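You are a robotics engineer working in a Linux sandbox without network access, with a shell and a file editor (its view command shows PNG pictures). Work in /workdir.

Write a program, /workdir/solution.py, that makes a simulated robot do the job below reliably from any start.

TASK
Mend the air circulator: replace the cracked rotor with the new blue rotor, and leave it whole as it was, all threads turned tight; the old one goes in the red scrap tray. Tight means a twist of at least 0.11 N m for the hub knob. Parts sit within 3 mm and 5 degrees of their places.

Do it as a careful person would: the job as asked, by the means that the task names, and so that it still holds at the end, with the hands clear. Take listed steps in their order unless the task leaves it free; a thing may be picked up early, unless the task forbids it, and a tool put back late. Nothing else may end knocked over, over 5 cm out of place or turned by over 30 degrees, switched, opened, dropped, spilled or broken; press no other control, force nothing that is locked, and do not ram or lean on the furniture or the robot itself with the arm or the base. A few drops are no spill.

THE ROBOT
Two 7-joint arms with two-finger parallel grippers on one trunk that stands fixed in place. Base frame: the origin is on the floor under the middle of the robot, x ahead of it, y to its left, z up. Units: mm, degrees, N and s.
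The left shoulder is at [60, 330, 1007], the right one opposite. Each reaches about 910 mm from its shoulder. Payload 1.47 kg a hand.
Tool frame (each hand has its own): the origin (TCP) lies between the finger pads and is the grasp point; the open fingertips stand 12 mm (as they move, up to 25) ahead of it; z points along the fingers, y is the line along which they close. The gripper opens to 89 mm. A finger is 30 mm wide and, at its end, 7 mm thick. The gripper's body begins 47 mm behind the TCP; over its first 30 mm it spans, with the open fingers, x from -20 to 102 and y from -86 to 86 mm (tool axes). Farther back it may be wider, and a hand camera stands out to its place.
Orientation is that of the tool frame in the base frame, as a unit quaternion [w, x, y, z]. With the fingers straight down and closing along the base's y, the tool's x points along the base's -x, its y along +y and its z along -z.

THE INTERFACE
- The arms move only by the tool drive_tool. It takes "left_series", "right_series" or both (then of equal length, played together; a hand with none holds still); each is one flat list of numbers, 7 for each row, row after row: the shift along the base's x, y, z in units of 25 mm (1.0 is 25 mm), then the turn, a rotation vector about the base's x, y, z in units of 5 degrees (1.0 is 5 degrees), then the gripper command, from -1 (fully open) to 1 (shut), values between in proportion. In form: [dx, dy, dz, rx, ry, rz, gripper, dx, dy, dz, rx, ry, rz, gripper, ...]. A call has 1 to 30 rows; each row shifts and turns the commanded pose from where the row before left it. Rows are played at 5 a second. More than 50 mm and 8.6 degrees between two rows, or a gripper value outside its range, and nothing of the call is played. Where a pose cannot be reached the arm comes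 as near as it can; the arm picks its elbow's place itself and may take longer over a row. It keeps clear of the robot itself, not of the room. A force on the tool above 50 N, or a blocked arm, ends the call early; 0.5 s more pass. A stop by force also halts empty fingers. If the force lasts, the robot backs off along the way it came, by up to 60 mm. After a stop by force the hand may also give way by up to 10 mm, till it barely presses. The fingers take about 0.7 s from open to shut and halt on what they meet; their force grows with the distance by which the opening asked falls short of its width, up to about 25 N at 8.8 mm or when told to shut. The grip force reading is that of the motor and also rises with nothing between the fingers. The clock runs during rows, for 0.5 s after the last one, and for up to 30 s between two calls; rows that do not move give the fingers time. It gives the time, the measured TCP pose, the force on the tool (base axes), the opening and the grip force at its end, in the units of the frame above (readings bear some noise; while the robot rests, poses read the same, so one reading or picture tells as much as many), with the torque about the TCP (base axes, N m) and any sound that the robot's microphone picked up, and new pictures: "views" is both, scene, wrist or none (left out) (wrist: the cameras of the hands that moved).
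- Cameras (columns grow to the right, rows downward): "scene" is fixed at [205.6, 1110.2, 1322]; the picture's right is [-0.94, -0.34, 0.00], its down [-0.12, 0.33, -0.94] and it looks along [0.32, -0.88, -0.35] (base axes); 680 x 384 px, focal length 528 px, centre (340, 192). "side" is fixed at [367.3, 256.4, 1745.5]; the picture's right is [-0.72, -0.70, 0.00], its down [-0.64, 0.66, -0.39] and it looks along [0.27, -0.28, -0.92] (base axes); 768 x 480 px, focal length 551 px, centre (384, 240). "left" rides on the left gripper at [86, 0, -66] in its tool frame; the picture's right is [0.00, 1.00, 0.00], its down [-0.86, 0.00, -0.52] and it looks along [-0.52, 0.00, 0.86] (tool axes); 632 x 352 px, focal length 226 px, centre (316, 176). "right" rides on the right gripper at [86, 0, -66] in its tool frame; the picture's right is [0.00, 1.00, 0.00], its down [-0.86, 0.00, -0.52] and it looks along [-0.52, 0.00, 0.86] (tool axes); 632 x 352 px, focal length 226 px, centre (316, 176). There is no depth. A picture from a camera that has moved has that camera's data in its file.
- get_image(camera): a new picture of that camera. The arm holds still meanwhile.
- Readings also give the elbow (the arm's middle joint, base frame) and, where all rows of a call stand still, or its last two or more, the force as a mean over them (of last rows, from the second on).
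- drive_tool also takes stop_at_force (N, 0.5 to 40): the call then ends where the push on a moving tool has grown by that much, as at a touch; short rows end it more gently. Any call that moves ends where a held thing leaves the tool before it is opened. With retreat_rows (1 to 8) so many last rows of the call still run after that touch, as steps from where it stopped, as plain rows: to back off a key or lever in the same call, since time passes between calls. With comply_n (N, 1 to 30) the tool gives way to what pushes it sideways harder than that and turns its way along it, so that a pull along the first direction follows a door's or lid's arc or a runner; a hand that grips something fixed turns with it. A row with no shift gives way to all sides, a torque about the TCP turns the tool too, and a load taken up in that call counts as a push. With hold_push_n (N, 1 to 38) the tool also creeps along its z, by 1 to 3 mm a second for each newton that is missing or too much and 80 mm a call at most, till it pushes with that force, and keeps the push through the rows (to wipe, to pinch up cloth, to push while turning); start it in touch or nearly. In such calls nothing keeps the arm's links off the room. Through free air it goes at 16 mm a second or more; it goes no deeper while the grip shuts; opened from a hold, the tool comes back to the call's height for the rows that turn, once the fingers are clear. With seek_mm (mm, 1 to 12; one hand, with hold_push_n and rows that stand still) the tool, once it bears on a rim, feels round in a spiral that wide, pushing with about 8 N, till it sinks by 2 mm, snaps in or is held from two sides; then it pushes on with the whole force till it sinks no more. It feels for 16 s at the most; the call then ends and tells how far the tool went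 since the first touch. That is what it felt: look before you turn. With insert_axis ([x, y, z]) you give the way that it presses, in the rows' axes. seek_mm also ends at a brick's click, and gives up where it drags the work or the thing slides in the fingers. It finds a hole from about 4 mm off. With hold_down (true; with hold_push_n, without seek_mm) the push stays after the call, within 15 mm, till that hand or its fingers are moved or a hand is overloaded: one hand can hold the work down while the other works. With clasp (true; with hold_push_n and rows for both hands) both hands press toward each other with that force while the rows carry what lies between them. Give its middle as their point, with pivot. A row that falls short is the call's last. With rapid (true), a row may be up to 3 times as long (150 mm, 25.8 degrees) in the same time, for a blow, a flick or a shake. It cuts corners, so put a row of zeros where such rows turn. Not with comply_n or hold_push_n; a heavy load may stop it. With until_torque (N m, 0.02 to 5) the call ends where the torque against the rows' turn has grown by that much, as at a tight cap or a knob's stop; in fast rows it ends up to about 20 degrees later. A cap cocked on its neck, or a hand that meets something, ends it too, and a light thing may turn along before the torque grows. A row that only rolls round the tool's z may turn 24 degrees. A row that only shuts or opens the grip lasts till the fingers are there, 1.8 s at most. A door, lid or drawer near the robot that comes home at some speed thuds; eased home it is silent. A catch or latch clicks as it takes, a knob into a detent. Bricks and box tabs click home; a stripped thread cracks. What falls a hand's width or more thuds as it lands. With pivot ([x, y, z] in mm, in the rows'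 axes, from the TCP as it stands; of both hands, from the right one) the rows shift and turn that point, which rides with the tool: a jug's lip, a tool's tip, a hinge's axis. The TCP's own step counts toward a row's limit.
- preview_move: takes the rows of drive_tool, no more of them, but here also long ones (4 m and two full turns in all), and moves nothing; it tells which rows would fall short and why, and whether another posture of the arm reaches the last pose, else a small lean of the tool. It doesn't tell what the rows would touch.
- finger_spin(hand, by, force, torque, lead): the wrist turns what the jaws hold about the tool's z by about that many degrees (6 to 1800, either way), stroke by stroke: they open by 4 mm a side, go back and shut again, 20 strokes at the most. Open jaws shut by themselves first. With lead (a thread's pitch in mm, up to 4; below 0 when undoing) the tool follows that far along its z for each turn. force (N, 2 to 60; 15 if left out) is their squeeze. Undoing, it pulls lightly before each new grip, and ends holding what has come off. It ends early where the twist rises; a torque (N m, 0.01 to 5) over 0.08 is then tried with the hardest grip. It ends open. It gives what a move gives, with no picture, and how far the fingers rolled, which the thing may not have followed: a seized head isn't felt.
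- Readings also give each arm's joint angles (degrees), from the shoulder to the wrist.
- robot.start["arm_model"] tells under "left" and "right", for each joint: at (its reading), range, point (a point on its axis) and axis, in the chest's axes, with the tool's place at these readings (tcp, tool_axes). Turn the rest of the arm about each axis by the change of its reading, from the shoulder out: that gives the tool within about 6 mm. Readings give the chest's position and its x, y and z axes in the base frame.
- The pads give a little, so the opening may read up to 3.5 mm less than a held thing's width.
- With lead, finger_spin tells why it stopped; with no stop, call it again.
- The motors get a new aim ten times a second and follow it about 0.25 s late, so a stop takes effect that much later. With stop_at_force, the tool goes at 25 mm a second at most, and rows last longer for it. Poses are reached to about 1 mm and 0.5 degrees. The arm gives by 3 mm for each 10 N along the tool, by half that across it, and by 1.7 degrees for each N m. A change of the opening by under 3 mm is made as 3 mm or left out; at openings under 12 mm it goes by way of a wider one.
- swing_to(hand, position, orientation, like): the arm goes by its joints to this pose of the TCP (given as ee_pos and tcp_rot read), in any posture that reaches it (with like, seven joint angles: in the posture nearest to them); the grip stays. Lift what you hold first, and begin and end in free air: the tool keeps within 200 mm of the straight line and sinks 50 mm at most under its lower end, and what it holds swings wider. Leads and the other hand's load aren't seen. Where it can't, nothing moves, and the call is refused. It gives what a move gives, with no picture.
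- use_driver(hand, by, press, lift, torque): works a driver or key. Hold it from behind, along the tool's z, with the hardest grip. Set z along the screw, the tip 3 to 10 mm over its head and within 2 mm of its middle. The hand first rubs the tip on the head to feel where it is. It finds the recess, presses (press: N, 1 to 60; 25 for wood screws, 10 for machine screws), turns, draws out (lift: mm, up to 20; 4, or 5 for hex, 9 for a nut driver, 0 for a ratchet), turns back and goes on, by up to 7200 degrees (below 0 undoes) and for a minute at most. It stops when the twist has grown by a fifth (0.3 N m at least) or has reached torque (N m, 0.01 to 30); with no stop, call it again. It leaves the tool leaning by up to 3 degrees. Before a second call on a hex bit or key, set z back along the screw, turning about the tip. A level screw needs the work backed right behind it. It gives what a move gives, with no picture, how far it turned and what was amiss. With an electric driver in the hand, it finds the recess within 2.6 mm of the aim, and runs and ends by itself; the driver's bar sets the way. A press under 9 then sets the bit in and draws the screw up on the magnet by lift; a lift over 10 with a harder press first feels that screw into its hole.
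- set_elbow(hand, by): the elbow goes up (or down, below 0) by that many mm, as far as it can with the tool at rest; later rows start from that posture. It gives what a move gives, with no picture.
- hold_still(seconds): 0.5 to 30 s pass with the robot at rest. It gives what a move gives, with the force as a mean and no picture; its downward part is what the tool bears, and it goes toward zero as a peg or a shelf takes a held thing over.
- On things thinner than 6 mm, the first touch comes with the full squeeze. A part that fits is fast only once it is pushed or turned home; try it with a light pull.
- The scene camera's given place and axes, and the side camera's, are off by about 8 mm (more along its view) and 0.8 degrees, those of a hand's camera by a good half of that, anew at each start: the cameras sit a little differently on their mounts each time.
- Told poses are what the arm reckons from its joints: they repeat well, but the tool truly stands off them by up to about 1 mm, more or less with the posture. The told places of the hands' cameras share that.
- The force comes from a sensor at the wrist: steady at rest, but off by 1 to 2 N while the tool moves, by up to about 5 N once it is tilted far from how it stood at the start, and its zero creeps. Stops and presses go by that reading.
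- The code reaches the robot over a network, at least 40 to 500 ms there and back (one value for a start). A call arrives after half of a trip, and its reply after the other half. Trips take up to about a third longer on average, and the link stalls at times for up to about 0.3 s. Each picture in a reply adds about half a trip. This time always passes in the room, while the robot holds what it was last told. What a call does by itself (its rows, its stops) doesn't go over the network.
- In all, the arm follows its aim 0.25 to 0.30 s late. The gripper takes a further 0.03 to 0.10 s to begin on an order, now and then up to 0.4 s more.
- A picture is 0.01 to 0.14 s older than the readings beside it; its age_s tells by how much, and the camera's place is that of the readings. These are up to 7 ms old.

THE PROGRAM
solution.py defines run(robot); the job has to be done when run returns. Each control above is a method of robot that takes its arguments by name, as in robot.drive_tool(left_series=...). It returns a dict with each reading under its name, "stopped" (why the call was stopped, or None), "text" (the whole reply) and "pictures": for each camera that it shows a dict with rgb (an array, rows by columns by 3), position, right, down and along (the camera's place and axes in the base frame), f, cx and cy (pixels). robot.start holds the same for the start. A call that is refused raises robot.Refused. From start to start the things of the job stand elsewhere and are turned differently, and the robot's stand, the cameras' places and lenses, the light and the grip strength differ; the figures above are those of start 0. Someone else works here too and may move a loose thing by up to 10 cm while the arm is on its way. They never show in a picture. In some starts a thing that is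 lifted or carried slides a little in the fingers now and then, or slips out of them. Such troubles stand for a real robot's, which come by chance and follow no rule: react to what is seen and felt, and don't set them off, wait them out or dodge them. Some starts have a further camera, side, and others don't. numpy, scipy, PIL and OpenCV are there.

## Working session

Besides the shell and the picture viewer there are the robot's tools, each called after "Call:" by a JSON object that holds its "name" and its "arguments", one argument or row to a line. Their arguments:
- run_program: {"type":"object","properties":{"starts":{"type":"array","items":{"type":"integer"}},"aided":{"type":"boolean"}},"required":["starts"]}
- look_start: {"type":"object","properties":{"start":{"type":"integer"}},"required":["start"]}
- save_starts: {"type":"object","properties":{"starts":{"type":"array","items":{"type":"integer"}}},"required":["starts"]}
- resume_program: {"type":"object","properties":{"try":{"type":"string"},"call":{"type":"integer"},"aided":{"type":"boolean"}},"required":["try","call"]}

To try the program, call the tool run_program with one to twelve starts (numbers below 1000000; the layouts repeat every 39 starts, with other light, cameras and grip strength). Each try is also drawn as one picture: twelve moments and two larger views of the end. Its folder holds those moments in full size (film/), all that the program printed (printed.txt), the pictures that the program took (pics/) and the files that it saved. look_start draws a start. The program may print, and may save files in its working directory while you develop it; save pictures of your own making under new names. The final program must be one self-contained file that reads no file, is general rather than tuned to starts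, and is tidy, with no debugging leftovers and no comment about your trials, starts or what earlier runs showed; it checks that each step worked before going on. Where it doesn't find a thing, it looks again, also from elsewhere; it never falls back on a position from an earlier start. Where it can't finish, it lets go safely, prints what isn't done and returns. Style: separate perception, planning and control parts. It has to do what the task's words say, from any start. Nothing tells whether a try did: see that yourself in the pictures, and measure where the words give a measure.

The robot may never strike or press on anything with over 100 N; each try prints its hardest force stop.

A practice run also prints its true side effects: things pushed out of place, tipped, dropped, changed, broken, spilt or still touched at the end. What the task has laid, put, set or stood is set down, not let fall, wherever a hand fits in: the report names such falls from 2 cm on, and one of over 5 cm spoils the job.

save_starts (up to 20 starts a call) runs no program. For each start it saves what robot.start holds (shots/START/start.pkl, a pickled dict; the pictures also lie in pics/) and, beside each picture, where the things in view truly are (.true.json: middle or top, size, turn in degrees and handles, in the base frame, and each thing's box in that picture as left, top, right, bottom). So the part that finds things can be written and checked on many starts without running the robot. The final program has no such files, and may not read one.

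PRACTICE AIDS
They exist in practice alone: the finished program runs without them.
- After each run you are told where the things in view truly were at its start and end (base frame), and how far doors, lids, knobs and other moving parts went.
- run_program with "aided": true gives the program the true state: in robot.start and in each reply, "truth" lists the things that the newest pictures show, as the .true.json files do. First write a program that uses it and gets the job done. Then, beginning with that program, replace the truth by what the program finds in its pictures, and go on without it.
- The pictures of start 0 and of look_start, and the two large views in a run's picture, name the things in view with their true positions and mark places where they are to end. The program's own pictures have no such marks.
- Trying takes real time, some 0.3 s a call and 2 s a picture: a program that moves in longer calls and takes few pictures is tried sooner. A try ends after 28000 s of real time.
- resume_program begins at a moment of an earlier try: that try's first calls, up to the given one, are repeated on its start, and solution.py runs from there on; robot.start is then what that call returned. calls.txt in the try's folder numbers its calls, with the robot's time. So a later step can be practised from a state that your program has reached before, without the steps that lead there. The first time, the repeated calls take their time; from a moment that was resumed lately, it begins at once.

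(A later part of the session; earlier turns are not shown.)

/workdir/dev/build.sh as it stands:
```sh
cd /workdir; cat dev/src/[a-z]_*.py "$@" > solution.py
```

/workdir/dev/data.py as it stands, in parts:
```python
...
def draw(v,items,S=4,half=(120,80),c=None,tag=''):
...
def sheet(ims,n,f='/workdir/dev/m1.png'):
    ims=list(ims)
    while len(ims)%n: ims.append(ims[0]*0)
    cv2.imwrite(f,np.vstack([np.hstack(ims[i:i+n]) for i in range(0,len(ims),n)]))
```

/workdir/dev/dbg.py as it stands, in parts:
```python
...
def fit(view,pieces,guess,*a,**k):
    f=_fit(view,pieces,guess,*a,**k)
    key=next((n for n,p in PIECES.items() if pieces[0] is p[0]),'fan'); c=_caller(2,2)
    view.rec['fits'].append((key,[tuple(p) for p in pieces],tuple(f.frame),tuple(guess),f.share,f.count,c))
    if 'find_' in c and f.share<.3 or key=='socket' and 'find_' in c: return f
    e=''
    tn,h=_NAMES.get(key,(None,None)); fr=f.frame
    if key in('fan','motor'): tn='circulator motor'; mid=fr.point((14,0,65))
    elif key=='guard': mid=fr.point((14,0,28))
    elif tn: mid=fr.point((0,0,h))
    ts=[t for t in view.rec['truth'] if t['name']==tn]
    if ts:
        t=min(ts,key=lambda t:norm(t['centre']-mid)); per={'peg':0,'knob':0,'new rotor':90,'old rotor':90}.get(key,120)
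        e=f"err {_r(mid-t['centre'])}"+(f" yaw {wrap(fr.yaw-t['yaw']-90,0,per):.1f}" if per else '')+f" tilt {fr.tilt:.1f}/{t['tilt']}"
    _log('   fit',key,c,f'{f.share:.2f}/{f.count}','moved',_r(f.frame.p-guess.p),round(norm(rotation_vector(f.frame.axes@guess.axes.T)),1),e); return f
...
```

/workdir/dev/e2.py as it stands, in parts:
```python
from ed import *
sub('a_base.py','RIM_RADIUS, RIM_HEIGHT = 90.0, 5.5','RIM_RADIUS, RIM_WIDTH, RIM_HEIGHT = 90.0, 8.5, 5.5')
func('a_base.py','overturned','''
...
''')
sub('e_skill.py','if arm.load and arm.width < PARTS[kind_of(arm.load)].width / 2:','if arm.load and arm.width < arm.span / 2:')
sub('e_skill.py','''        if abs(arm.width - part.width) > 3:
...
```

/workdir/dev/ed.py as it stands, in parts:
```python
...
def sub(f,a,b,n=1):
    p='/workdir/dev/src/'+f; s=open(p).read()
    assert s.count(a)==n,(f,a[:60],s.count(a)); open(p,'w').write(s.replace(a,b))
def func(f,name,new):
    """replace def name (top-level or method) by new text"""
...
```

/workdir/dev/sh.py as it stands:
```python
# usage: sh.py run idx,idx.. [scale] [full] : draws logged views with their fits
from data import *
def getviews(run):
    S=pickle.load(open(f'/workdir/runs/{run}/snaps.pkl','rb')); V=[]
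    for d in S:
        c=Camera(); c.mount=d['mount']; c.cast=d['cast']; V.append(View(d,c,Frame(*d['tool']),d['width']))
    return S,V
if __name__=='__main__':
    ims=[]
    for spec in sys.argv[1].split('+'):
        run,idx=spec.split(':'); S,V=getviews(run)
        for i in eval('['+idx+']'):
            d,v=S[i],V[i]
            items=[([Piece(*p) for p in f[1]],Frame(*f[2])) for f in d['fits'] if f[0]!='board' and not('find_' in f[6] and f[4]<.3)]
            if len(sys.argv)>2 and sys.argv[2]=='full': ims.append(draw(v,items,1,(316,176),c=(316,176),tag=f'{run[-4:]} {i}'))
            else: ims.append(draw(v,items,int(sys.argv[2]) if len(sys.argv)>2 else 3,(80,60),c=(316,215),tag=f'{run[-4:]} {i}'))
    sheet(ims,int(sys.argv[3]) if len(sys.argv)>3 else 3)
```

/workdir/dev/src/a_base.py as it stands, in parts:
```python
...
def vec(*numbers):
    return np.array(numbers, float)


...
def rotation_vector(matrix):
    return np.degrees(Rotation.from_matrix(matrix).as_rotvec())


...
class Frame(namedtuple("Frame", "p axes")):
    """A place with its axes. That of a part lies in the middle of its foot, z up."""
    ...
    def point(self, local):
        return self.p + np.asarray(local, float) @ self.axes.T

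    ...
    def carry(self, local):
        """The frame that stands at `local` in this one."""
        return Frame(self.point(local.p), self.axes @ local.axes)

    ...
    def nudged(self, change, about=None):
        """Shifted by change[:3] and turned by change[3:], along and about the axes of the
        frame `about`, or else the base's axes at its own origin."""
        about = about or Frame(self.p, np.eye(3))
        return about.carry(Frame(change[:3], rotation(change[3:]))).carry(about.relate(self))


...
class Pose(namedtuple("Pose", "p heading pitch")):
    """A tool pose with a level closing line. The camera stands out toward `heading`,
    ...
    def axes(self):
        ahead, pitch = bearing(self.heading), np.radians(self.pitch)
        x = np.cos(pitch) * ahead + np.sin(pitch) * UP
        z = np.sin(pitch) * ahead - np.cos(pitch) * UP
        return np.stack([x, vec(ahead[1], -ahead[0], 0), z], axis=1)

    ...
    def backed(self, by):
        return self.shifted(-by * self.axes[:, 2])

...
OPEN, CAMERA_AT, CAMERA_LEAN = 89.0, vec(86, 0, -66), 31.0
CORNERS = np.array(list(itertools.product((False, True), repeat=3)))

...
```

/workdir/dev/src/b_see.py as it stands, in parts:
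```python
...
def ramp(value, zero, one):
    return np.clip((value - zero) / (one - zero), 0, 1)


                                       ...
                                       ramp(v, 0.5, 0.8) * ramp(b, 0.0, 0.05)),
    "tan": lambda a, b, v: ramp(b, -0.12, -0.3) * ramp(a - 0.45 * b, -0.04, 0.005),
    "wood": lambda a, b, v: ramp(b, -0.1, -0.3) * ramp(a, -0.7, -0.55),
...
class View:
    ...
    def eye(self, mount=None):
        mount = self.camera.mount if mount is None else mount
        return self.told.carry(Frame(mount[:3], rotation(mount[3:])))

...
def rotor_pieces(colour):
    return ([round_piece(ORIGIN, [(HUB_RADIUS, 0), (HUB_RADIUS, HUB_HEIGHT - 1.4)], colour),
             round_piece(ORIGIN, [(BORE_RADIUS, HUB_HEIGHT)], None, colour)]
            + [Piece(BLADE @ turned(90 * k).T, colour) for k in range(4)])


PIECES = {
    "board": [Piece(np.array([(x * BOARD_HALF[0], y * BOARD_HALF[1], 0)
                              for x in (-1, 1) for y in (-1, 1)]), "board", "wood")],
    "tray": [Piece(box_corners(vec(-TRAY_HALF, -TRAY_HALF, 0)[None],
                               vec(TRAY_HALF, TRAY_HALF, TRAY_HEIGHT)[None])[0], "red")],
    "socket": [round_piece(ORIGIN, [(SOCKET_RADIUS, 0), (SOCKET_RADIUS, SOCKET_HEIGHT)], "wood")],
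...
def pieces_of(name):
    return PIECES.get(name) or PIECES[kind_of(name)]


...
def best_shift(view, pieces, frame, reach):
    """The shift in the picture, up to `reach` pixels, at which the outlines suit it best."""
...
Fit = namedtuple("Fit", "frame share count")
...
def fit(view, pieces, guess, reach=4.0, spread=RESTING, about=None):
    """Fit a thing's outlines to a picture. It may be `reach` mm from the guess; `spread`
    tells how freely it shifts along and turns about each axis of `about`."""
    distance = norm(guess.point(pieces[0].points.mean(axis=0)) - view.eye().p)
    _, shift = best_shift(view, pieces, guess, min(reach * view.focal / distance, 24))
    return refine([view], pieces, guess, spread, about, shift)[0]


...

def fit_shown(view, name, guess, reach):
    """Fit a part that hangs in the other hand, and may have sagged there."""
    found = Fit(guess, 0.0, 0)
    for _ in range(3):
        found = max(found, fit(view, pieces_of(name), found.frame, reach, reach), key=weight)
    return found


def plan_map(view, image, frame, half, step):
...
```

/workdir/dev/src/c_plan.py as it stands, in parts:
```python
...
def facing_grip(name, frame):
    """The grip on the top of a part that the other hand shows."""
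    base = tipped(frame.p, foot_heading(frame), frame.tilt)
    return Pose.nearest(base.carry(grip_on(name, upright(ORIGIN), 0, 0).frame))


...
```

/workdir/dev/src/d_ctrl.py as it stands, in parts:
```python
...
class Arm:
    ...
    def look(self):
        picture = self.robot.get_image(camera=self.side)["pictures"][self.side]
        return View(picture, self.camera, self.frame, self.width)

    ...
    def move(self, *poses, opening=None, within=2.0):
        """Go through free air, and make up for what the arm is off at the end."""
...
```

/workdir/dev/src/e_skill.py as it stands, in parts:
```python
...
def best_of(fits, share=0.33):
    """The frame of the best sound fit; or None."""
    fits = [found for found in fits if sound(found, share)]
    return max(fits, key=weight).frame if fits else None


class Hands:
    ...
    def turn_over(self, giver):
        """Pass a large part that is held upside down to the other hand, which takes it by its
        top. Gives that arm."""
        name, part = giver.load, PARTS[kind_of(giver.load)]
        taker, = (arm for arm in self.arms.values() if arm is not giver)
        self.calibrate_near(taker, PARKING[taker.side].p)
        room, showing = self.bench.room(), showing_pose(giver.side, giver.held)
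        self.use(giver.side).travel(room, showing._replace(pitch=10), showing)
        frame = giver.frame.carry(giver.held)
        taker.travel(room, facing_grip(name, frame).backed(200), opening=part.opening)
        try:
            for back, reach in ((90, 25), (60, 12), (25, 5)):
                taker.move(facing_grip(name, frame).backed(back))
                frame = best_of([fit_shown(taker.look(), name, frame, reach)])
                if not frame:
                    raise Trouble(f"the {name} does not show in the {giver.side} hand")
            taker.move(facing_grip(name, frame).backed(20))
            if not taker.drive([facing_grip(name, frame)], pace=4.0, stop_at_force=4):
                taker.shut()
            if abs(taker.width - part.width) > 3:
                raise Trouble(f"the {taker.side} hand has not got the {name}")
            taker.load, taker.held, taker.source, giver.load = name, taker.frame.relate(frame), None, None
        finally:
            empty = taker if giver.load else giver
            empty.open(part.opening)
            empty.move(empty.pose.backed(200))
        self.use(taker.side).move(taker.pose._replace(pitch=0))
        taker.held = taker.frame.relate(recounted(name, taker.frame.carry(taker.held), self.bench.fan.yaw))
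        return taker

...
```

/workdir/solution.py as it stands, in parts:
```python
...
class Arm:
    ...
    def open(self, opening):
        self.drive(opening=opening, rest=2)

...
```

View /workdir/dev/m1.png

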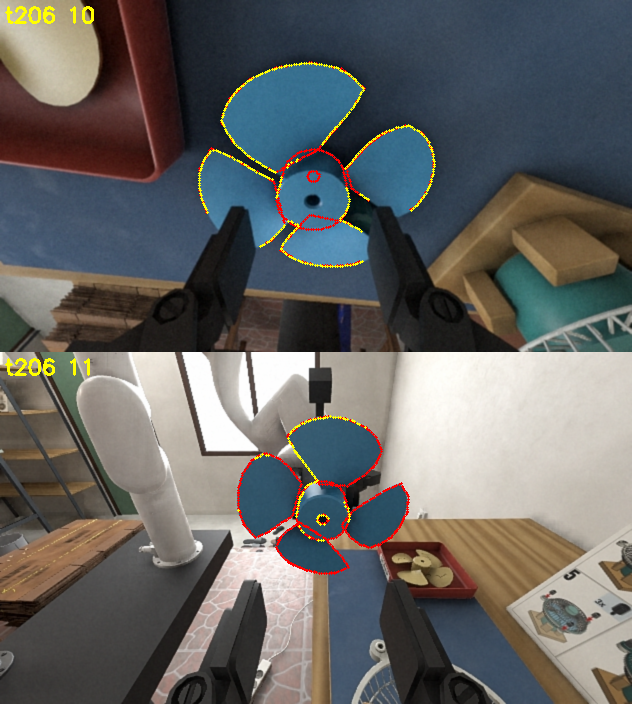

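```bash
cd /workdir/dev; export OMP_NUM_THREADS=1 OPENBLAS_NUM_THREADS=1; python - <<'E'
from ed import *
sub('src/b_see.py','''    "tan": lambda''','''    "shaded blue": lambda a, b, v: ramp(a, 0.28, 0.48) * ramp(b, 0.04, 0.12),
    "tan": lambda''')
func('src/b_see.py','fit_shown','''def fit_shown(view, name, guess, reach):
    """Fit a part that the other hand holds out. It may have sagged, and its face is in the shade."""
    pieces = rotor_pieces("shaded blue") if name == "new rotor" else pieces_of(name)
    found = Fit(guess, 0.0, 0)
    for _ in range(3):
        found = max(found, fit(view, pieces, found.frame, reach, reach), key=weight)
    return found
''')
E
cat ed.py; sh build.sh dev/dbg.py dev/res.py; sed -n '/^def fit_shown/,/^def plan_map/p' src/b_see.py; sed -n 260,345p src/b_see.py
```

```text
import re
def sub(f,a,b,n=1):
    p='/workdir/dev/src/'+f; s=open(p).read()
    assert s.count(a)==n,(f,a[:60],s.count(a)); open(p,'w').write(s.replace(a,b))
def func(f,name,new):
    """replace def name (top-level or method) by new text"""
    p='/workdir/dev/src/'+f; L=open(p).read().split('\n')
    i=[k for k,l in enumerate(L) if re.match(rf'\s*def {name}\(',l)]; assert len(i)==1,(name,i); i=i[0]
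    ind=len(L[i])-len(L[i].lstrip()); j=i+1
    while j<len(L) and (not L[j].strip() or len(L[j])-len(L[j].lstrip())>ind): j+=1
    while not L[j-1].strip(): j-=1
    new=new.strip('\n').split('\n') if new.strip() else []
    if not new:
        while j<len(L) and not L[j].strip(): j+=1
    open(p,'w').write('\n'.join(L[:i]+new+L[j:]))
def fit_shown(view, name, guess, reach):
    """Fit a part that hangs in the other hand, and may have sagged there."""
    found = Fit(guess, 0.0, 0)
    for _ in range(3):
        found = max(found, fit(view, pieces_of(name), found.frame, reach, reach), key=weight)
    return found


def plan_map(view, image, frame, half, step):
NARROWING = ((3.5, 1.5), (2.0, 0.7), (1.5, 0.4))


def refine(views, pieces, guess, spread, about=None, shift=0.0):
    """Draw a thing's outlines to the edges near them. Gives a fit for each picture."""
    def misses(change):
        return [misfit(e, guess.nudged(change, about)) for e in edges]

    change = np.zeros(6)
    for span, scale in NARROWING:
        edges = [find_edges(view, pieces, guess.nudged(change, about), span, shift) for view in views]
        change = least_squares(lambda c: np.append(tamed(np.concatenate(misses(c)), scale), c / spread),
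                               change, max_nfev=15).x
        shift = 0.0
    counts = [int((abs(miss) < 0.8).sum()) for miss in misses(change)]
    return [Fit(guess.nudged(change, about), count / max(e.tried, 1), count)
            for count, e in zip(counts, edges)]


def fit(view, pieces, guess, reach=4.0, spread=RESTING, about=None):
    """Fit a thing's outlines to a picture. It may be `reach` mm from the guess; `spread`
    tells how freely it shifts along and turns about each axis of `about`."""
    distance = norm(guess.point(pieces[0].points.mean(axis=0)) - view.eye().p)
    _, shift = best_shift(view, pieces, guess, min(reach * view.focal / distance, 24))
    return refine([view], pieces, guess, spread, about, shift)[0]


def sound(found, share=0.33):
    """Whether the picture bears a fit out."""
    return found.share > share and found.count >= 10


def weight(found):
    return found.share * found.count


def fit_near(view, pieces, guess, reach):
    """Like fit; where that is not convincing, it starts anew from places round the guess."""
    fits = [fit(view, pieces, guess, reach)]
    if reach > 4 and not sound(fits[0], 0.5):
        fits += [fit(view, pieces, guess._replace(p=p), reach) for p in ring(guess.p, reach, 6)]
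    return max(fits, key=weight)


def fit_any(view, pieces, guesses, reach):
    """Fit a thing that is near one of these guesses."""
    distance = norm(guesses[0].point(pieces[0].points.mean(axis=0)) - view.eye().p)
    pixels = min(reach * view.focal / distance, 10)
    return fit(view, pieces, max(guesses, key=lambda g: best_shift(view, pieces, g, pixels)[0]), reach)


def fit_held(view, name, held):
    """Fit a part that sits in the hand about as `held` says, or has slid out a little."""
    pieces, pinch = pieces_of(name), view.tool.carry(Frame(vec(0, 0, 18), np.eye(3)))
    spread = vec(2, 0.4, 0.4, 0.3, 1.5, 5) if name in LARGE else vec(1, 0.2, 0.4, 0.02, 0.5, 0.02)
    fits = []
    for slid in (0,) if name in PEGS else (0, 4, 8):
        fits.append(fit(view, pieces, view.tool.carry(held._replace(p=held.p + slid * UP)), 4, spread, pinch))
        if name in LARGE:   # it may have twisted farther than one fit goes
            fits.append(fit(view, pieces, fits[-1].frame, 2, 2 * spread, pinch))
        if sound(max(fits, key=weight)):
            break
    return max(fits, key=weight)


def fit_shown(view, name, guess, reach):
    """Fit a part that hangs in the other hand, and may have sagged there."""
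    found = Fit(guess, 0.0, 0)
    for _ in range(3):
        found = max(found, fit(view, pieces_of(name), found.frame, reach, reach), key=weight)
    return found


def plan_map(view, image, frame, half, step):
    """The image laid on the plane of `frame`, and the points of that plane."""
    grid = np.mgrid[-half[0]:half[0] + 1:step, -half[1]:half[1] + 1:step, 0:1]
    points = frame.point(np.moveaxis(grid[..., 0], 0, -1))
    pixels = view.project(points)
    return sample(image * view.clear, pixels), sample(view.clear, pixels), points


# For a rough search: colour, height, the radii between which it shows, and those of a
# ring that is free of it.
BLOBS = {
    "guard": ("teal", 52, (0, 19), (29, 37)),
    "motor": ("white", 106, (82, 89), (94, 101)),Traceback (most recent call last):
  File "<stdin>", line 2, in <module>
  File "/workdir/dev/ed.py", line 3, in sub
    p='/workdir/dev/src/'+f; s=open(p).read()
                               ~~~~^^^
FileNotFoundError: [Errno 2] No such file or directory: '/workdir/dev/src/src/b_see.py'
```

```bash
cd /workdir/dev; export OMP_NUM_THREADS=1 OPENBLAS_NUM_THREADS=1; python - <<'E'
from ed import *
sub('b_see.py','''    "tan": lambda''','''    "shaded blue": lambda a, b, v: ramp(a, 0.28, 0.48) * ramp(b, 0.04, 0.12),
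    "tan": lambda''')
func('b_see.py','fit_shown','''def fit_shown(view, name, guess, reach):
    """Fit a part that the other hand holds out. It may have sagged, and its face is in the shade."""
    pieces = rotor_pieces("shaded blue") if name == "new rotor" else pieces_of(name)
    found = Fit(guess, 0.0, 0)
    for _ in range(3):
        found = max(found, fit(view, pieces, found.frame, reach, reach), key=weight)
    return found
''')
s=open('dbg.py').read()
s=s.replace("key=next((n for n,p in PIECES.items() if pieces[0] is p[0]),'fan')","key=next((n for n,p in PIECES.items() if pieces[0] is p[0]),'new rotor' if pieces[0].inside=='shaded blue' else 'fan')")
open('dbg.py','w').write(s)
E
sh build.sh dev/dbg.py dev/res.py; grep -c "shaded blue" ../solution.py
```

```text
3
```

Call:
{"name": "resume_program", "arguments": {
  "try": "033_start206",
  "call": 171,
  "aided": true
}}

```text
start 206: the program ran to its end; ended at 692 s after 61 calls; force stops 0; side effects: none; picture: runs/037_start206/film.png
truly, at the start (base frame, mm): circulator motor middle [587.0, -117.0, 807.0], turned -99.0 degrees; new blue rotor middle [512.0, 177.0, 757.0], turned -3.0 degrees; wire guard middle [587.0, -117.0, 878.0], turned -99.0 degrees; hub knob middle [573.0, -115.0, 873.0], turned -99.0 degrees; guard peg middle [676.0, -131.0, 858.0], turned -99.0 degrees; guard peg middle [536.0, -17.0, 858.0], turned -99.0 degrees; guard peg middle [508.0, -195.0, 858.0], turned -99.0 degrees; cracked rotor middle [573.0, -115.0, 847.0], turned -99.0 degrees; scrap top [715.0, 249.0, 746.0], turned -91.0 degrees
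truly, at the end (base frame, mm): circulator motor middle [587.0, -117.0, 807.0], turned -99.0 degrees; new blue rotor middle [574.0, -115.0, 847.0], turned 81.0 degrees; wire guard middle [662.0, -344.0, 770.0], turned -88.0 degrees; hub knob middle [596.0, 43.0, 753.0], turned -90.0 degrees; guard peg middle [498.0, -281.0, 760.0], turned -81.0 degrees; guard peg middle [499.0, -231.0, 760.0], turned 81.0 degrees; guard peg middle [496.0, -331.0, 760.0], turned -144.0 degrees; cracked rotor middle [717.0, 249.0, 761.0], turned -54.0 degrees; scrap top [715.0, 249.0, 746.0], turned -91.0 degrees
```

```bash
cd /workdir/dev; export OMP_NUM_THREADS=1 OPENBLAS_NUM_THREADS=1; cut -c1-200 ../runs/037_start206/log.txt | tail -n +38; python mkres.py 033_start210 1 2 3; sh build.sh dev/dbg.py dev/res.py;  grep -n "INJECT\|!!!!!\|=====\|fallen\|truth" ../runs/033_start210/log.txt | head -14
```

```text
 625.2 r drive<move<turn_over<stow  [461.9, -72.4, 1048.8] [90.0, 90.0] F [-0.0, 1.0, 0.0] w 57.6 
 625.2 LOOK 8 turn_over<stow<rescue
 625.2    fit new rotor fit_shown<turn_over 0.61/323 moved [0.1, 0.5, -0.4] 0.1 err [0.7, 0.6, -1.4] yaw -21.7 tilt 90.1/90
 625.2    fit new rotor fit_shown<turn_over 0.61/324 moved [0.0, 0.0, -0.0] 0.0 err [0.7, 0.6, -1.4] yaw -21.7 tilt 90.1/90
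 625.2    fit new rotor fit_shown<turn_over 0.61/324 moved [0.0, -0.0, 0.0] 0.0 err [0.7, 0.6, -1.4] yaw -21.7 tilt 90.1/90
 627.1 r drive<move<turn_over<stow  [461.6, -67.2, 1048.8] [90.0, 90.0] F [-1.0, 1.0, 0.0] w 57.6 
 629.0 r drive<turn_over<stow<rescue {'stop_at_force': 4} [462.2, -47.5, 1047.8] [90.0, 90.0] F [-0.0, 1.0, 1.0] w 57.6 
 631.1 r drive<shut<turn_over<stow  [461.4, -47.5, 1047.9] [90.0, 90.0] F [-1.0, 0.0, 1.0] w 41.7 
 632.4 l drive<open<turn_over<stow  [459.5, 17.3, 1049.6] [270.0, 90.0] F [-2.0, -2.0, 2.0] w 58.5 
 634.8 l drive<move<turn_over<stow  [459.5, 217.1, 1048.7] [270.0, 90.0] F [-2.0, -2.0, 2.0] w 58.5 
 640.8 l drive<move<travel<park  [379.2, 479.5, 1109.4] [0.0, 25.0] F [0.0, -0.0, 1.0] w 58.5 
 644.3 r drive<move<turn_over<stow  [461.9, -47.1, 1048.4] [90.0, -0.0] F [0.0, 0.0, -0.0] w 41.7 
 648.7 r drive<move<travel<arrive  [529.6, 139.3, 834.0] [45.0, 0.0] F [0.0, -0.0, -0.0] w 41.7 
 648.7 LOOK 9 see_held<set_down<set_aside
 648.7    fit new rotor fit_held<see_held 0.58/311 moved [1.7, 1.7, 0.9] 0.3 err [1.0, 0.1, -0.1] yaw -0.1 tilt 0.2/0
 648.7    fit new rotor fit_held<see_held 0.58/313 moved [0.0, 0.0, 0.0] 0.0 err [1.1, 0.1, -0.1] yaw -0.0 tilt 0.2/0
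 650.4 r drive<move<hover<set_down  [528.4, 138.2, 803.0] [45.0, 0.0] F [-0.0, 0.0, -0.0] w 41.7 
 652.6 r drive<lower<set_down<set_aside {'stop_at_force': 3.0} [528.1, 138.3, 786.5] [45.0, 0.0] F [0.0, -0.0, 0.0] w 41.7 ['stopped in row 7 (right hand): TOUCH']
 653.9 r drive<open<let_go<set_down  [528.1, 138.3, 786.4] [45.0, 0.0] F [-0.0, -0.0, 0.0] w 57.6 
 655.2 r drive<move<let_go<set_down  [527.8, 138.1, 813.3] [45.0, 0.0] F [-0.0, 0.0, 0.0] w 57.6 
 655.2 LOOK 10 set_down<set_aside<stow
 655.2    fit new rotor fit_near<see 0.65/354 moved [-0.4, 0.0, -0.5] 0.3 err [1.0, 0.6, 0.2] yaw -0.1 tilt 0.0/0
 658.5 r drive<back_out<travel<grasp  [528.3, 136.9, 935.9] [45.0, 0.0] F [0.0, 0.0, 0.0] w 57.6 
 660.6 r drive<move<travel<grasp  [529.6, 138.5, 834.8] [45.0, 8.0] F [0.0, 0.0, 0.0] w 57.6 
 662.5 r drive<grasp<pick_up<take {'stop_at_force': 8} [529.6, 138.8, 805.1] [45.0, 8.0] F [-0.0, 0.0, 0.0] w 57.6 
 662.5 LOOK 11 grasp<pick_up<take
 662.5    fit new rotor fit_near<see 0.67/351 moved [-0.1, -0.1, -1.1] 0.0 err [0.9, 0.4, -0.4] yaw -0.1 tilt 0.0/0
 664.2 r drive<move<grasp<pick_up  [529.5, 138.6, 804.9] [45.0, 8.0] F [-0.0, 0.0, 0.0] w 57.6 
 665.9 r drive<grasp<pick_up<take {'stop_at_force': 5} [529.3, 139.0, 789.4] [45.0, 8.0] F [-0.0, 1.0, 0.0] w 57.6 
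 667.5 r drive<shut<grasp<pick_up  [529.2, 138.9, 789.5] [45.0, 8.0] F [0.0, 0.0, 0.0] w 41.1 
 669.0 r drive<lift<pick_up<take {'stop_at_force': 16} [529.0, 138.3, 804.1] [45.0, 8.0] F [0.0, 0.0, -0.0] w 41.1 
 671.3 r drive<back_out<travel<arrive  [529.3, 138.9, 937.8] [45.0, 8.0] F [0.0, 0.0, -0.0] w 41.1 
 674.2 r drive<move<travel<arrive  [572.9, -115.6, 956.9] [11.0, 8.0] F [0.0, 1.0, -0.0] w 41.1 
 674.2 LOOK 12 see_held<line_up<put_on_shaft
 674.2    fit new rotor fit_held<see_held 0.54/275 moved [-0.2, 0.2, -0.8] 0.2 err [0.4, 0.7, 0.4] yaw -0.3 tilt 0.3/0
 674.2    fit new rotor fit_held<see_held 0.56/283 moved [-0.0, 0.0, -0.0] 0.0 err [0.4, 0.7, 0.4] yaw -0.3 tilt 0.3/0
 674.2    fit motor see<line_up 0.74/98 moved [1.2, 1.2, 0.2] 0.2 err [1.2, 0.7, 0.8] yaw -0.1 tilt 0.0/0
 676.0 r drive<move<hover<line_up  [574.3, -114.2, 928.2] [12.0, 8.0] F [0.0, 0.0, -0.0] w 41.1 
 677.3 r drive<move<insert<put_on_shaft  [574.1, -114.7, 926.3] [12.0, 8.0] F [0.0, 0.0, 0.0] w 41.1 
 683.4 r drive<insert<put_on_shaft<fit_rotor {'stop_at_force': 4} [574.1, -114.5, 879.5] [12.0, 8.0] F [0.0, -0.0, 1.0] w 41.1 ['stopped in row 26 (right hand): TOUCH']
 684.7 r drive<open<let_go<put_on_shaft  [574.1, -114.5, 879.4] [12.0, 8.0] F [0.0, 0.0, 1.0] w 58.5 
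 686.0 r drive<move<let_go<put_on_shaft  [574.2, -114.5, 905.1] [12.0, 8.0] F [0.0, 0.0, 0.0] w 58.5 
 686.0 LOOK 13 put_on_shaft<fit_rotor<st
 686.0    fit motor see<put_on_shaft 0.70/205 moved [0.2, -0.3, -0.1] 0.7 err [1.4, 0.3, 0.5] yaw -0.7 tilt 0.0/0
 686.0    fit new rotor fit_near<see 0.63/318 moved [0.2, -0.2, -0.6] 1.0 err [0.8, 0.5, 0.0] yaw 0.3 tilt 0.0/0
 687.9 r drive<back_out<recover<finish  [573.2, -114.9, 958.2] [12.0, 8.0] F [0.0, 0.0, 0.0] w 58.5 
 691.5 r drive<move<travel<park  [379.2, -451.2, 1111.2] [-0.0, 25.0] F [0.0, 1.0, 1.0] w 58.5 
guard call 97
1:   0.0 ===== find the things
35:  55.7 ===== take out the pegs
104: 207.1    fallen first peg 0.68/79 at [604.2, -419.5, 752.4] tilt 84
105: 207.1    fallen first peg 0.45/52 at [600.7, -431.0, 751.4] tilt 89
106: 207.1    truth [([605.0, -418.0, 752.0], 90), ([563.0, -208.0, 760.0], 0), ([563.0, -309.0, 760.0], 0)]
107: 207.1 ===== take off the guard
118: 238.1 INJECT guard 4
122: 243.3 !!!!! the right hand lost what it held
135: 265.7    fallen guard 0.70/518 at [599.7, -586.8, 810.0] tilt 0
136: 265.7    fallen guard 0.70/517 at [599.8, -586.8, 810.0] tilt 0
137: 265.7    truth [([600.0, -586.0, 758.0], 180)]
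158: 312.1    fallen guard 0.73/725 at [578.5, -597.8, 809.5] tilt 0
159: 312.1    fallen guard 0.11/73 at [562.2, -492.3, 733.4] tilt 37
160: 312.1    truth [([600.0, -586.0, 758.0], 180)]
```

Call:
{"name": "resume_program", "arguments": {
  "try": "033_start210",
  "call": 97,
  "aided": true
}}

```text
start 210: the program ran to its end; ended at 532 s after 90 calls; force stops 0; side effects: none; picture: runs/038_start210/film.png
truly, at the start (base frame, mm): circulator motor middle [657.0, -255.0, 807.0], turned -94.0 degrees; new blue rotor middle [616.0, 113.0, 757.0], turned -90.0 degrees; wire guard middle [657.0, -255.0, 878.0], turned -94.0 degrees; hub knob middle [643.0, -254.0, 873.0], turned -94.0 degrees; guard peg middle [746.0, -261.0, 858.0], turned -94.0 degrees; guard peg middle [597.0, -161.0, 858.0], turned -94.0 degrees; guard peg middle [585.0, -341.0, 858.0], turned -94.0 degrees; cracked rotor middle [643.0, -254.0, 847.0], turned -94.0 degrees; scrap top [768.0, 276.0, 746.0], turned -90.0 degrees
truly, at the end (base frame, mm): circulator motor middle [657.0, -255.0, 807.0], turned -93.0 degrees; new blue rotor middle [616.0, 113.0, 757.0], turned -90.0 degrees; wire guard middle [601.0, -574.0, 758.0], turned 87.0 degrees; hub knob middle [643.0, -254.0, 873.0], turned -93.0 degrees; guard peg middle [585.0, -422.0, 752.0], turned 155.0 degrees; guard peg middle [563.0, -208.0, 760.0], turned -53.0 degrees; guard peg middle [563.0, -309.0, 760.0], turned -126.0 degrees; cracked rotor middle [642.0, -254.0, 847.0], turned -93.0 degrees; scrap top [768.0, 276.0, 746.0], turned -90.0 degrees
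truly, parts that move: brown carton back bottom flap turns from 90 (shut) to 0 (open) degrees: 0 at the start, 0 to 0 on the way, 0 at the end
take off the guard: the guard does not show in the right hand
take off the guard: there is no room for the guard
take off the guard: the guard does not show in the right hand
take off the guard: there is no room for the guard
take off the guard: the guard does not show in the right hand
take off the guard: there is no room for the guard
take off the guard: the guard does not show in the right hand
take off the guard: there is no room for the guard
clear the hands: the guard does not show in the right hand
clear the hands: the guard does not show in the right hand
clear the hands: the guard does not show in the right hand
```

```bash
cd /workdir/dev; export OMP_NUM_THREADS=1 OPENBLAS_NUM_THREADS=1; cut -c1-200 ../runs/038_start210/log.txt | sed -n 10,62p; grep LOOK ../runs/038_start210/log.txt | tail -12
```

```text
 263.9 LOOK 3 views_round<track_down<search
 267.5 r drive<move<travel<views_round  [664.7, -447.0, 963.8] [205.0, 5.0] F [-0.0, -0.0, -0.0] w 88.7 
 267.5 LOOK 4 views_round<track_down<search
 267.5    fallen guard 0.76/532 at [599.9, -586.8, 759.6] tilt 180
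 267.5    fallen guard 0.76/530 at [599.9, -586.8, 759.6] tilt 180
 267.5    truth [([600.0, -586.0, 758.0], 180)]
 283.1 r drive<move<travel<grasp  [605.6, -501.3, 856.1] [-13.0, 1.0] F [-0.0, -0.0, -0.0] w 61.5 
 284.9 r drive<grasp<pick_up<rescue {'stop_at_force': 8} [605.4, -501.7, 825.5] [-13.0, 0.0] F [-0.0, -1.0, -0.0] w 61.5 
 284.9 LOOK 5 grasp<pick_up<rescue
 284.9    fit guard fit_near<see 0.55/193 moved [0.1, 0.3, -0.4] 0.0 err [-21.6, -11.5, 1.1] yaw -22.3 tilt 179.6/180
 286.2 r drive<move<grasp<pick_up  [605.5, -502.0, 826.0] [-13.0, 1.0] F [-0.0, -1.0, -0.0] w 61.5 
 288.2 r drive<grasp<pick_up<rescue {'stop_at_force': 5} [605.5, -501.5, 799.5] [-13.0, 0.0] F [-0.0, -0.0, -0.0] w 61.5 
 289.6 r drive<shut<grasp<pick_up  [605.7, -501.6, 801.1] [-13.0, 1.0] F [-0.0, -1.0, 1.0] w 6.7 
 291.4 r drive<lift<pick_up<rescue {'stop_at_force': 16} [605.9, -501.1, 824.8] [-13.0, 0.0] F [0.0, -1.0, -2.0] w 5.5 
 293.7 r drive<back_out<travel<park  [604.6, -501.8, 969.5] [-13.0, 0.0] F [-0.0, -0.0, -2.0] w 5.5 
 296.5 r drive<move<travel<park  [379.0, -450.2, 1108.1] [0.0, 24.0] F [-0.0, 0.0, -2.0] w 5.5 
 297.7 r drive<move<travel<park  [380.7, -449.8, 1111.0] [-0.0, 25.0] F [-0.0, 0.0, -2.0] w 5.5 
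 301.8 l drive<move<travel<views_round  [560.4, 132.4, 917.6] [-21.0, 28.0] F [0.0, 0.0, 0.0] w 88.7 
 301.8 LOOK 6 views_round<calibrate_near<turn_over
 305.6 l drive<move<travel<views_round  [601.0, 91.9, 870.3] [54.0, 10.0] F [0.0, 0.0, 0.0] w 88.7 
 305.6 LOOK 7 views_round<calibrate_near<turn_over
 309.5 l drive<move<travel<views_round  [624.0, 98.5, 873.0] [123.0, 5.0] F [0.0, 0.0, 0.0] w 88.7 
 309.5 LOOK 8 views_round<calibrate_near<turn_over
 316.3 l drive<move<travel<views_round  [618.4, 135.7, 933.8] [263.0, 10.0] F [0.0, 0.0, 0.0] w 88.7 
 317.7 l drive<move<travel<views_round  [618.0, 135.4, 870.6] [263.0, 10.0] F [0.0, 0.0, 0.0] w 88.7 
 317.7 LOOK 9 views_round<calibrate_near<turn_over
 321.6 l drive<move<travel<views_round  [629.9, 115.5, 872.3] [194.0, 5.0] F [0.0, 0.0, 1.0] w 88.7 
 321.6 LOOK 10 views_round<calibrate_near<turn_over
 321.6 CAL [0.99, 0.83, 0.8, 0.05, -0.28, 0.49] [[615.9, 113.2, 742.2]] [0.84, 0.82, 0.81, 0.82, 0.83]
 328.4 l drive<move<travel<park  [380.8, 479.9, 1110.6] [0.0, 25.0] F [0.0, 0.0, 0.0] w 88.7 
 334.6 r drive<move<travel<turn_over  [373.6, -12.0, 1050.5] [90.0, 90.0] F [0.0, 1.0, -4.0] w 5.5 
 340.9 l drive<move<travel<turn_over  [460.4, 269.8, 1050.4] [-90.0, 90.0] F [0.0, 1.0, 0.0] w 62.1 
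 342.1 l drive<move<travel<turn_over  [458.9, 268.6, 1049.5] [-90.0, 90.0] F [0.0, 0.0, 0.0] w 62.1 
 343.9 l drive<move<turn_over<stow  [459.1, 157.9, 1049.9] [-90.0, 90.0] F [0.0, 1.0, 0.0] w 62.1 
 343.9 LOOK 11 turn_over<stow<rescue
 343.9    fit guard fit_shown<turn_over 0.12/44 moved [-12.4, 10.0, -6.3] 1.9 err [10.2, -8.7, -23.2] yaw -22.5 tilt 88.7/91
 343.9    fit guard fit_shown<turn_over 0.15/55 moved [0.2, 3.1, 1.0] 3.2 err [10.7, -5.6, -20.8] yaw -25.5 tilt 87.3/91
 343.9    fit guard fit_shown<turn_over 0.16/56 moved [1.3, 0.7, -0.5] 2.1 err [11.3, -4.5, -20.6] yaw -24.7 tilt 86.2/91
 345.3 l drive<open<turn_over<stow  [459.2, 158.1, 1050.0] [-90.0, 90.0] F [0.0, 1.0, 0.0] w 62.1 
 347.5 l drive<move<turn_over<stow  [457.6, 358.7, 1048.8] [-90.0, 90.0] F [0.0, 0.0, 0.0] w 62.1 
 347.5 !!!!! there is no room for the guard
 360.5 l drive<move<travel<park  [379.9, 479.2, 1109.3] [0.0, 25.0] F [1.0, 0.0, 0.0] w 62.1 
 366.3 r drive<move<travel<turn_over  [373.7, -12.3, 1049.6] [90.0, 90.0] F [0.0, 1.0, -4.0] w 5.5 
 372.0 l drive<move<travel<turn_over  [458.2, 268.7, 1049.8] [-90.0, 90.0] F [1.0, 0.0, 0.0] w 62.1 
 373.8 l drive<move<turn_over<stow  [458.7, 158.4, 1049.8] [-89.0, 90.0] F [0.0, 1.0, 0.0] w 62.1 
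 373.8 LOOK 12 turn_over<stow<stow_loads
 373.8    fit guard fit_shown<turn_over 0.12/42 moved [-12.8, 7.2, -10.1] 4.2 err [10.3, -11.7, -26.2] yaw -24.7 tilt 86.4/91
 373.8    fit guard fit_shown<turn_over 0.13/47 moved [1.0, 4.2, 2.9] 3.7 err [10.9, -7.2, -21.8] yaw -26.5 tilt 84.9/91
 373.8    fit guard fit_shown<turn_over 0.17/61 moved [1.3, 2.6, 0.6] 1.6 err [11.7, -4.3, -20.7] yaw -26.2 tilt 84.3/91
 375.1 l drive<open<turn_over<stow  [458.8, 158.6, 1049.9] [-90.0, 90.0] F [0.0, 1.0, 0.0] w 62.1 
 377.4 l drive<move<turn_over<stow  [457.9, 358.4, 1049.8] [-90.0, 90.0] F [1.0, 0.0, 0.0] w 62.1 
 377.4 !!!!! there is no room for the guard
 390.4 l drive<move<travel<park  [379.5, 479.7, 1109.5] [0.0, 25.0] F [1.0, 1.0, 0.0] w 62.1 
 301.8 LOOK 6 views_round<calibrate_near<turn_over
 305.6 LOOK 7 views_round<calibrate_near<turn_over
 309.5 LOOK 8 views_round<calibrate_near<turn_over
 317.7 LOOK 9 views_round<calibrate_near<turn_over
 321.6 LOOK 10 views_round<calibrate_near<turn_over
 343.9 LOOK 11 turn_over<stow<rescue
 373.8 LOOK 12 turn_over<stow<stow_loads
 403.9 LOOK 13 turn_over<stow<stow_loads
 432.6 LOOK 14 turn_over<stow<stow_loads
 461.5 LOOK 15 turn_over<stow<stow_loads
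 484.3 LOOK 16 turn_over<stow<stow_loads
 507.2 LOOK 17 turn_over<stow<stow_loads
```

```bash
cd /workdir/dev; export OMP_NUM_THREADS=1 OPENBLAS_NUM_THREADS=1; python sh.py 038_start210:5,11 full 1; cat sh.py
```

```text
# usage: sh.py run idx,idx.. [scale] [full] : draws logged views with their fits
from data import *
def getviews(run):
    S=pickle.load(open(f'/workdir/runs/{run}/snaps.pkl','rb')); V=[]
    for d in S:
        c=Camera(); c.mount=d['mount']; c.cast=d['cast']; V.append(View(d,c,Frame(*d['tool']),d['width']))
    return S,V
if __name__=='__main__':
    ims=[]
    for spec in sys.argv[1].split('+'):
        run,idx=spec.split(':'); S,V=getviews(run)
        for i in eval('['+idx+']'):
            d,v=S[i],V[i]
            items=[([Piece(*p) for p in f[1]],Frame(*f[2])) for f in d['fits'] if f[0]!='board' and not('find_' in f[6] and f[4]<.3)]
            if len(sys.argv)>2 and sys.argv[2]=='full': ims.append(draw(v,items,1,(316,176),c=(316,176),tag=f'{run[-4:]} {i}'))
            else: ims.append(draw(v,items,int(sys.argv[2]) if len(sys.argv)>2 else 3,(80,60),c=(316,215),tag=f'{run[-4:]} {i}'))
    sheet(ims,int(sys.argv[3]) if len(sys.argv)>3 else 3)
```

View /workdir/dev/m1.png

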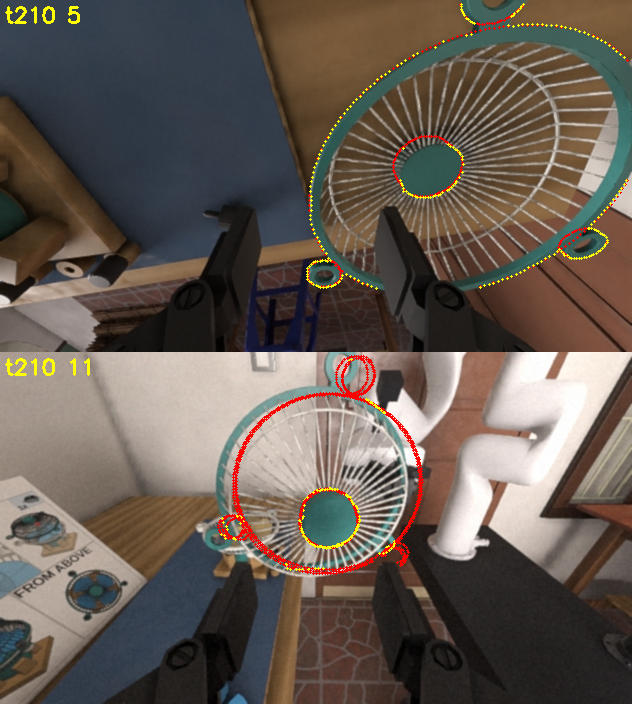

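```bash
cd /workdir/dev; export OMP_NUM_THREADS=1 OPENBLAS_NUM_THREADS=1; python - <<'E'
from ed import *
func('b_see.py','fit_shown','''def fit_shown(view, name, guess, pinch):
    """Fit a part that the other hand holds out. It may have swung about the `pinch`, and its
    face is in the shade."""
    pieces = rotor_pieces("shaded blue") if name == "new rotor" else pieces_of(name)
    swings = itertools.product(range(-36, 37, 4), range(-15, 16, 5))
    guesses = [guess.nudged(vec(0, 0, 0, x, y, 0), pinch) for x, y in swings]
    scores = [best_shift(view, pieces, swung, 5)[0] for swung in guesses]
    fits = [fit(view, pieces, guesses[index], 5, 5) for index in np.argsort(scores)[-4:]]
    return max((fit(view, pieces, found.frame, 2, 5) for found in fits), key=weight)
''')
sub('e_skill.py','''            for back, reach in ((90, 25), (60, 12), (25, 5)):
                taker.move(facing_grip(name, frame).backed(back))
                frame = best_of([fit_shown(taker.look(), name, frame, reach)])
''','''            for back in (90, 40):
                taker.move(facing_grip(name, frame).backed(back))
                frame = best_of([fit_shown(taker.look(), name, frame, pinch)])
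''')
sub('e_skill.py','''        frame = giver.frame.carry(giver.held)
        taker.travel''','''        frame, pinch = giver.frame.carry(giver.held), giver.frame.carry(PINCH)
        taker.travel''')
sub('b_see.py','''view.tool.carry(Frame(vec(0, 0, 18), np.eye(3)))''','view.tool.carry(PINCH)')
sub('a_base.py','''CORNERS = np''','''PINCH = Frame(vec(0, 0, 18), np.eye(3))   # where the pads hold a part, in the tool frame
CORNERS = np''')
E
cat data.py | head -20
cat > t30.py <<'E'
from sh import *
import time
S,V=getviews('038_start210')
ims=[]
for i in (11,12,15):
    d,v=S[i],V[i]; g=Frame(*d['fits'][0][3]); pinch=Pose(vec(373.6,-12,1050.5),90,90).frame.carry(PINCH)
    t=time.time(); f=fit_shown(v,'guard',g,pinch); print(i,f.share,f.count,f.frame.p-g.p,rotation_vector(f.frame.axes@g.axes.T),f.frame.point((14,0,28)),[(t['centre'],t['tilt']) for t in d['truth'] if t['name']=='wire guard'],time.time()-t)
    print(facing_grip('guard',f.frame))
    ims.append(draw(v,[(PIECES['guard'],f.frame)],1,(316,176),c=(316,176),tag=str(i)))
sheet(ims[:2],1)
E
python t30.py
```

```text
import pickle,glob,sys,time
sys.path.insert(0,'/workdir/dev')
exec(''.join(open(f).read() for f in sorted(glob.glob('/workdir/dev/src/[a-z]_*.py'))))
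np.set_printoptions(precision=2,suppress=True,linewidth=170)
S22=[46,47,54,57,61,67,75,79,95,98,118,130]
def load(run): return {d['name']:d for d in pickle.load(open(f'/workdir/runs/{run}/snaps.pkl','rb'))}
def truth(L):
    t={x['name']:x for d in L.values() for x in d['truth']}; sc=t['scrap']; a=sc['yaw']+90
    f=lambda n: upright(vec(*t[n]['centre'][:2],742),t[n]['yaw']+90)
    return dict(fan=f('cracked rotor'),new=f('new blue rotor'),board=upright(vec(*sc['top'][:2],742)-70*bearing(a)-335*bearing(a+90),a),tray=vec(*sc['top'][:2],742))
def views(L):
    cams={'left':Camera(),'right':Camera()}
    return cams,{n:View(d,cams[d['side']],Frame(*d['tool']),d['width']) for n,d in L.items()}
def draw(v,items,S=4,half=(120,80),c=None,tag=''):
    c=v.project(items[0][1].point(items[0][0][0].points.mean(0))) if c is None else c
    x0=int(np.clip(c[0]-half[0],0,632-2*half[0])); y0=int(np.clip(c[1]-half[1],0,352-2*half[1]))
    im=cv2.resize(v.rgb[y0:y0+2*half[1],x0:x0+2*half[0],::-1].astype(np.uint8),None,fx=S,fy=S,interpolation=cv2.INTER_CUBIC)
    px=lambda q:(int((q[0]-x0+.5)*S),int((q[1]-y0+.5)*S))
    for pieces,fr in items:
        for p in pieces:
11 0.6016483516483516 219 [-1.69 18.45 -0.26] [-0.62 -0.28 11.31] [ 465.62   48.86 1045.  ] [([451.0, 47.0, 1063.0], 91)] 1.4116487503051758
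Pose(p=array([ 444.62,   85.64, 1049.2 ]), heading=-78.40568627003137, pitch=90.7655456079954)
12 0.6153846153846154 224 [-1.78 18.49  0.57] [-0.7  -0.38 11.2 ] [ 465.65   48.69 1045.13] [([451.0, 47.0, 1063.0], 91)] 1.4037156105041504
Pose(p=array([ 444.68,   85.48, 1049.35]), heading=-78.46096501960369, pitch=90.67868681707877)
15 0.5994475138121547 217 [-1.52 17.97  0.08] [-1.51 -0.3  10.69] [ 465.91   48.03 1044.18] [([451.0, 46.0, 1062.0], 91)] 1.399090051651001
Pose(p=array([ 445.32,   85.09, 1047.88]), heading=-79.02775214087816, pitch=91.5296476140407)
```

```bash
cd /workdir/dev; sh build.sh dev/dbg.py dev/res.py
```

```text
(no output)
```

Call:
{"name": "resume_program", "arguments": {
  "try": "033_start210",
  "call": 97,
  "aided": true
}}

```text
start 210: the program ran to its end; ended at 396 s after 46 calls; force stops 0; side effects: wf guard is still touched; picture: runs/039_start210/film.png
truly, at the start (base frame, mm): circulator motor middle [657.0, -255.0, 807.0], turned -94.0 degrees; new blue rotor middle [616.0, 113.0, 757.0], turned -90.0 degrees; wire guard middle [657.0, -255.0, 878.0], turned -94.0 degrees; hub knob middle [643.0, -254.0, 873.0], turned -94.0 degrees; guard peg middle [746.0, -261.0, 858.0], turned -94.0 degrees; guard peg middle [597.0, -161.0, 858.0], turned -94.0 degrees; guard peg middle [585.0, -341.0, 858.0], turned -94.0 degrees; cracked rotor middle [643.0, -254.0, 847.0], turned -94.0 degrees; scrap top [768.0, 276.0, 746.0], turned -90.0 degrees
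truly, at the end (base frame, mm): circulator motor middle [657.0, -255.0, 807.0], turned -93.0 degrees; new blue rotor middle [616.0, 113.0, 757.0], turned -90.0 degrees; wire guard middle [408.0, 476.0, 1080.0], turned -107.0 degrees; hub knob middle [643.0, -254.0, 873.0], turned -93.0 degrees; guard peg middle [585.0, -422.0, 752.0], turned 155.0 degrees; guard peg middle [563.0, -208.0, 760.0], turned -53.0 degrees; guard peg middle [563.0, -309.0, 760.0], turned -126.0 degrees; cracked rotor middle [642.0, -254.0, 847.0], turned -93.0 degrees; scrap top [768.0, 276.0, 746.0], turned -90.0 degrees
take off the guard: there is no room for the guard
take off the guard: there is no room for the guard
take off the guard: there is no room for the guard
take off the guard: there is no room for the guard
take off the guard: there is no room for the guard
take off the guard: there is no room for the guard
take off the guard: there is no room for the guard
take off the guard: there is no room for the guard
clear the hands: there is no room for the guard
clear the hands: there is no room for the guard
clear the hands: there is no room for the guard
```

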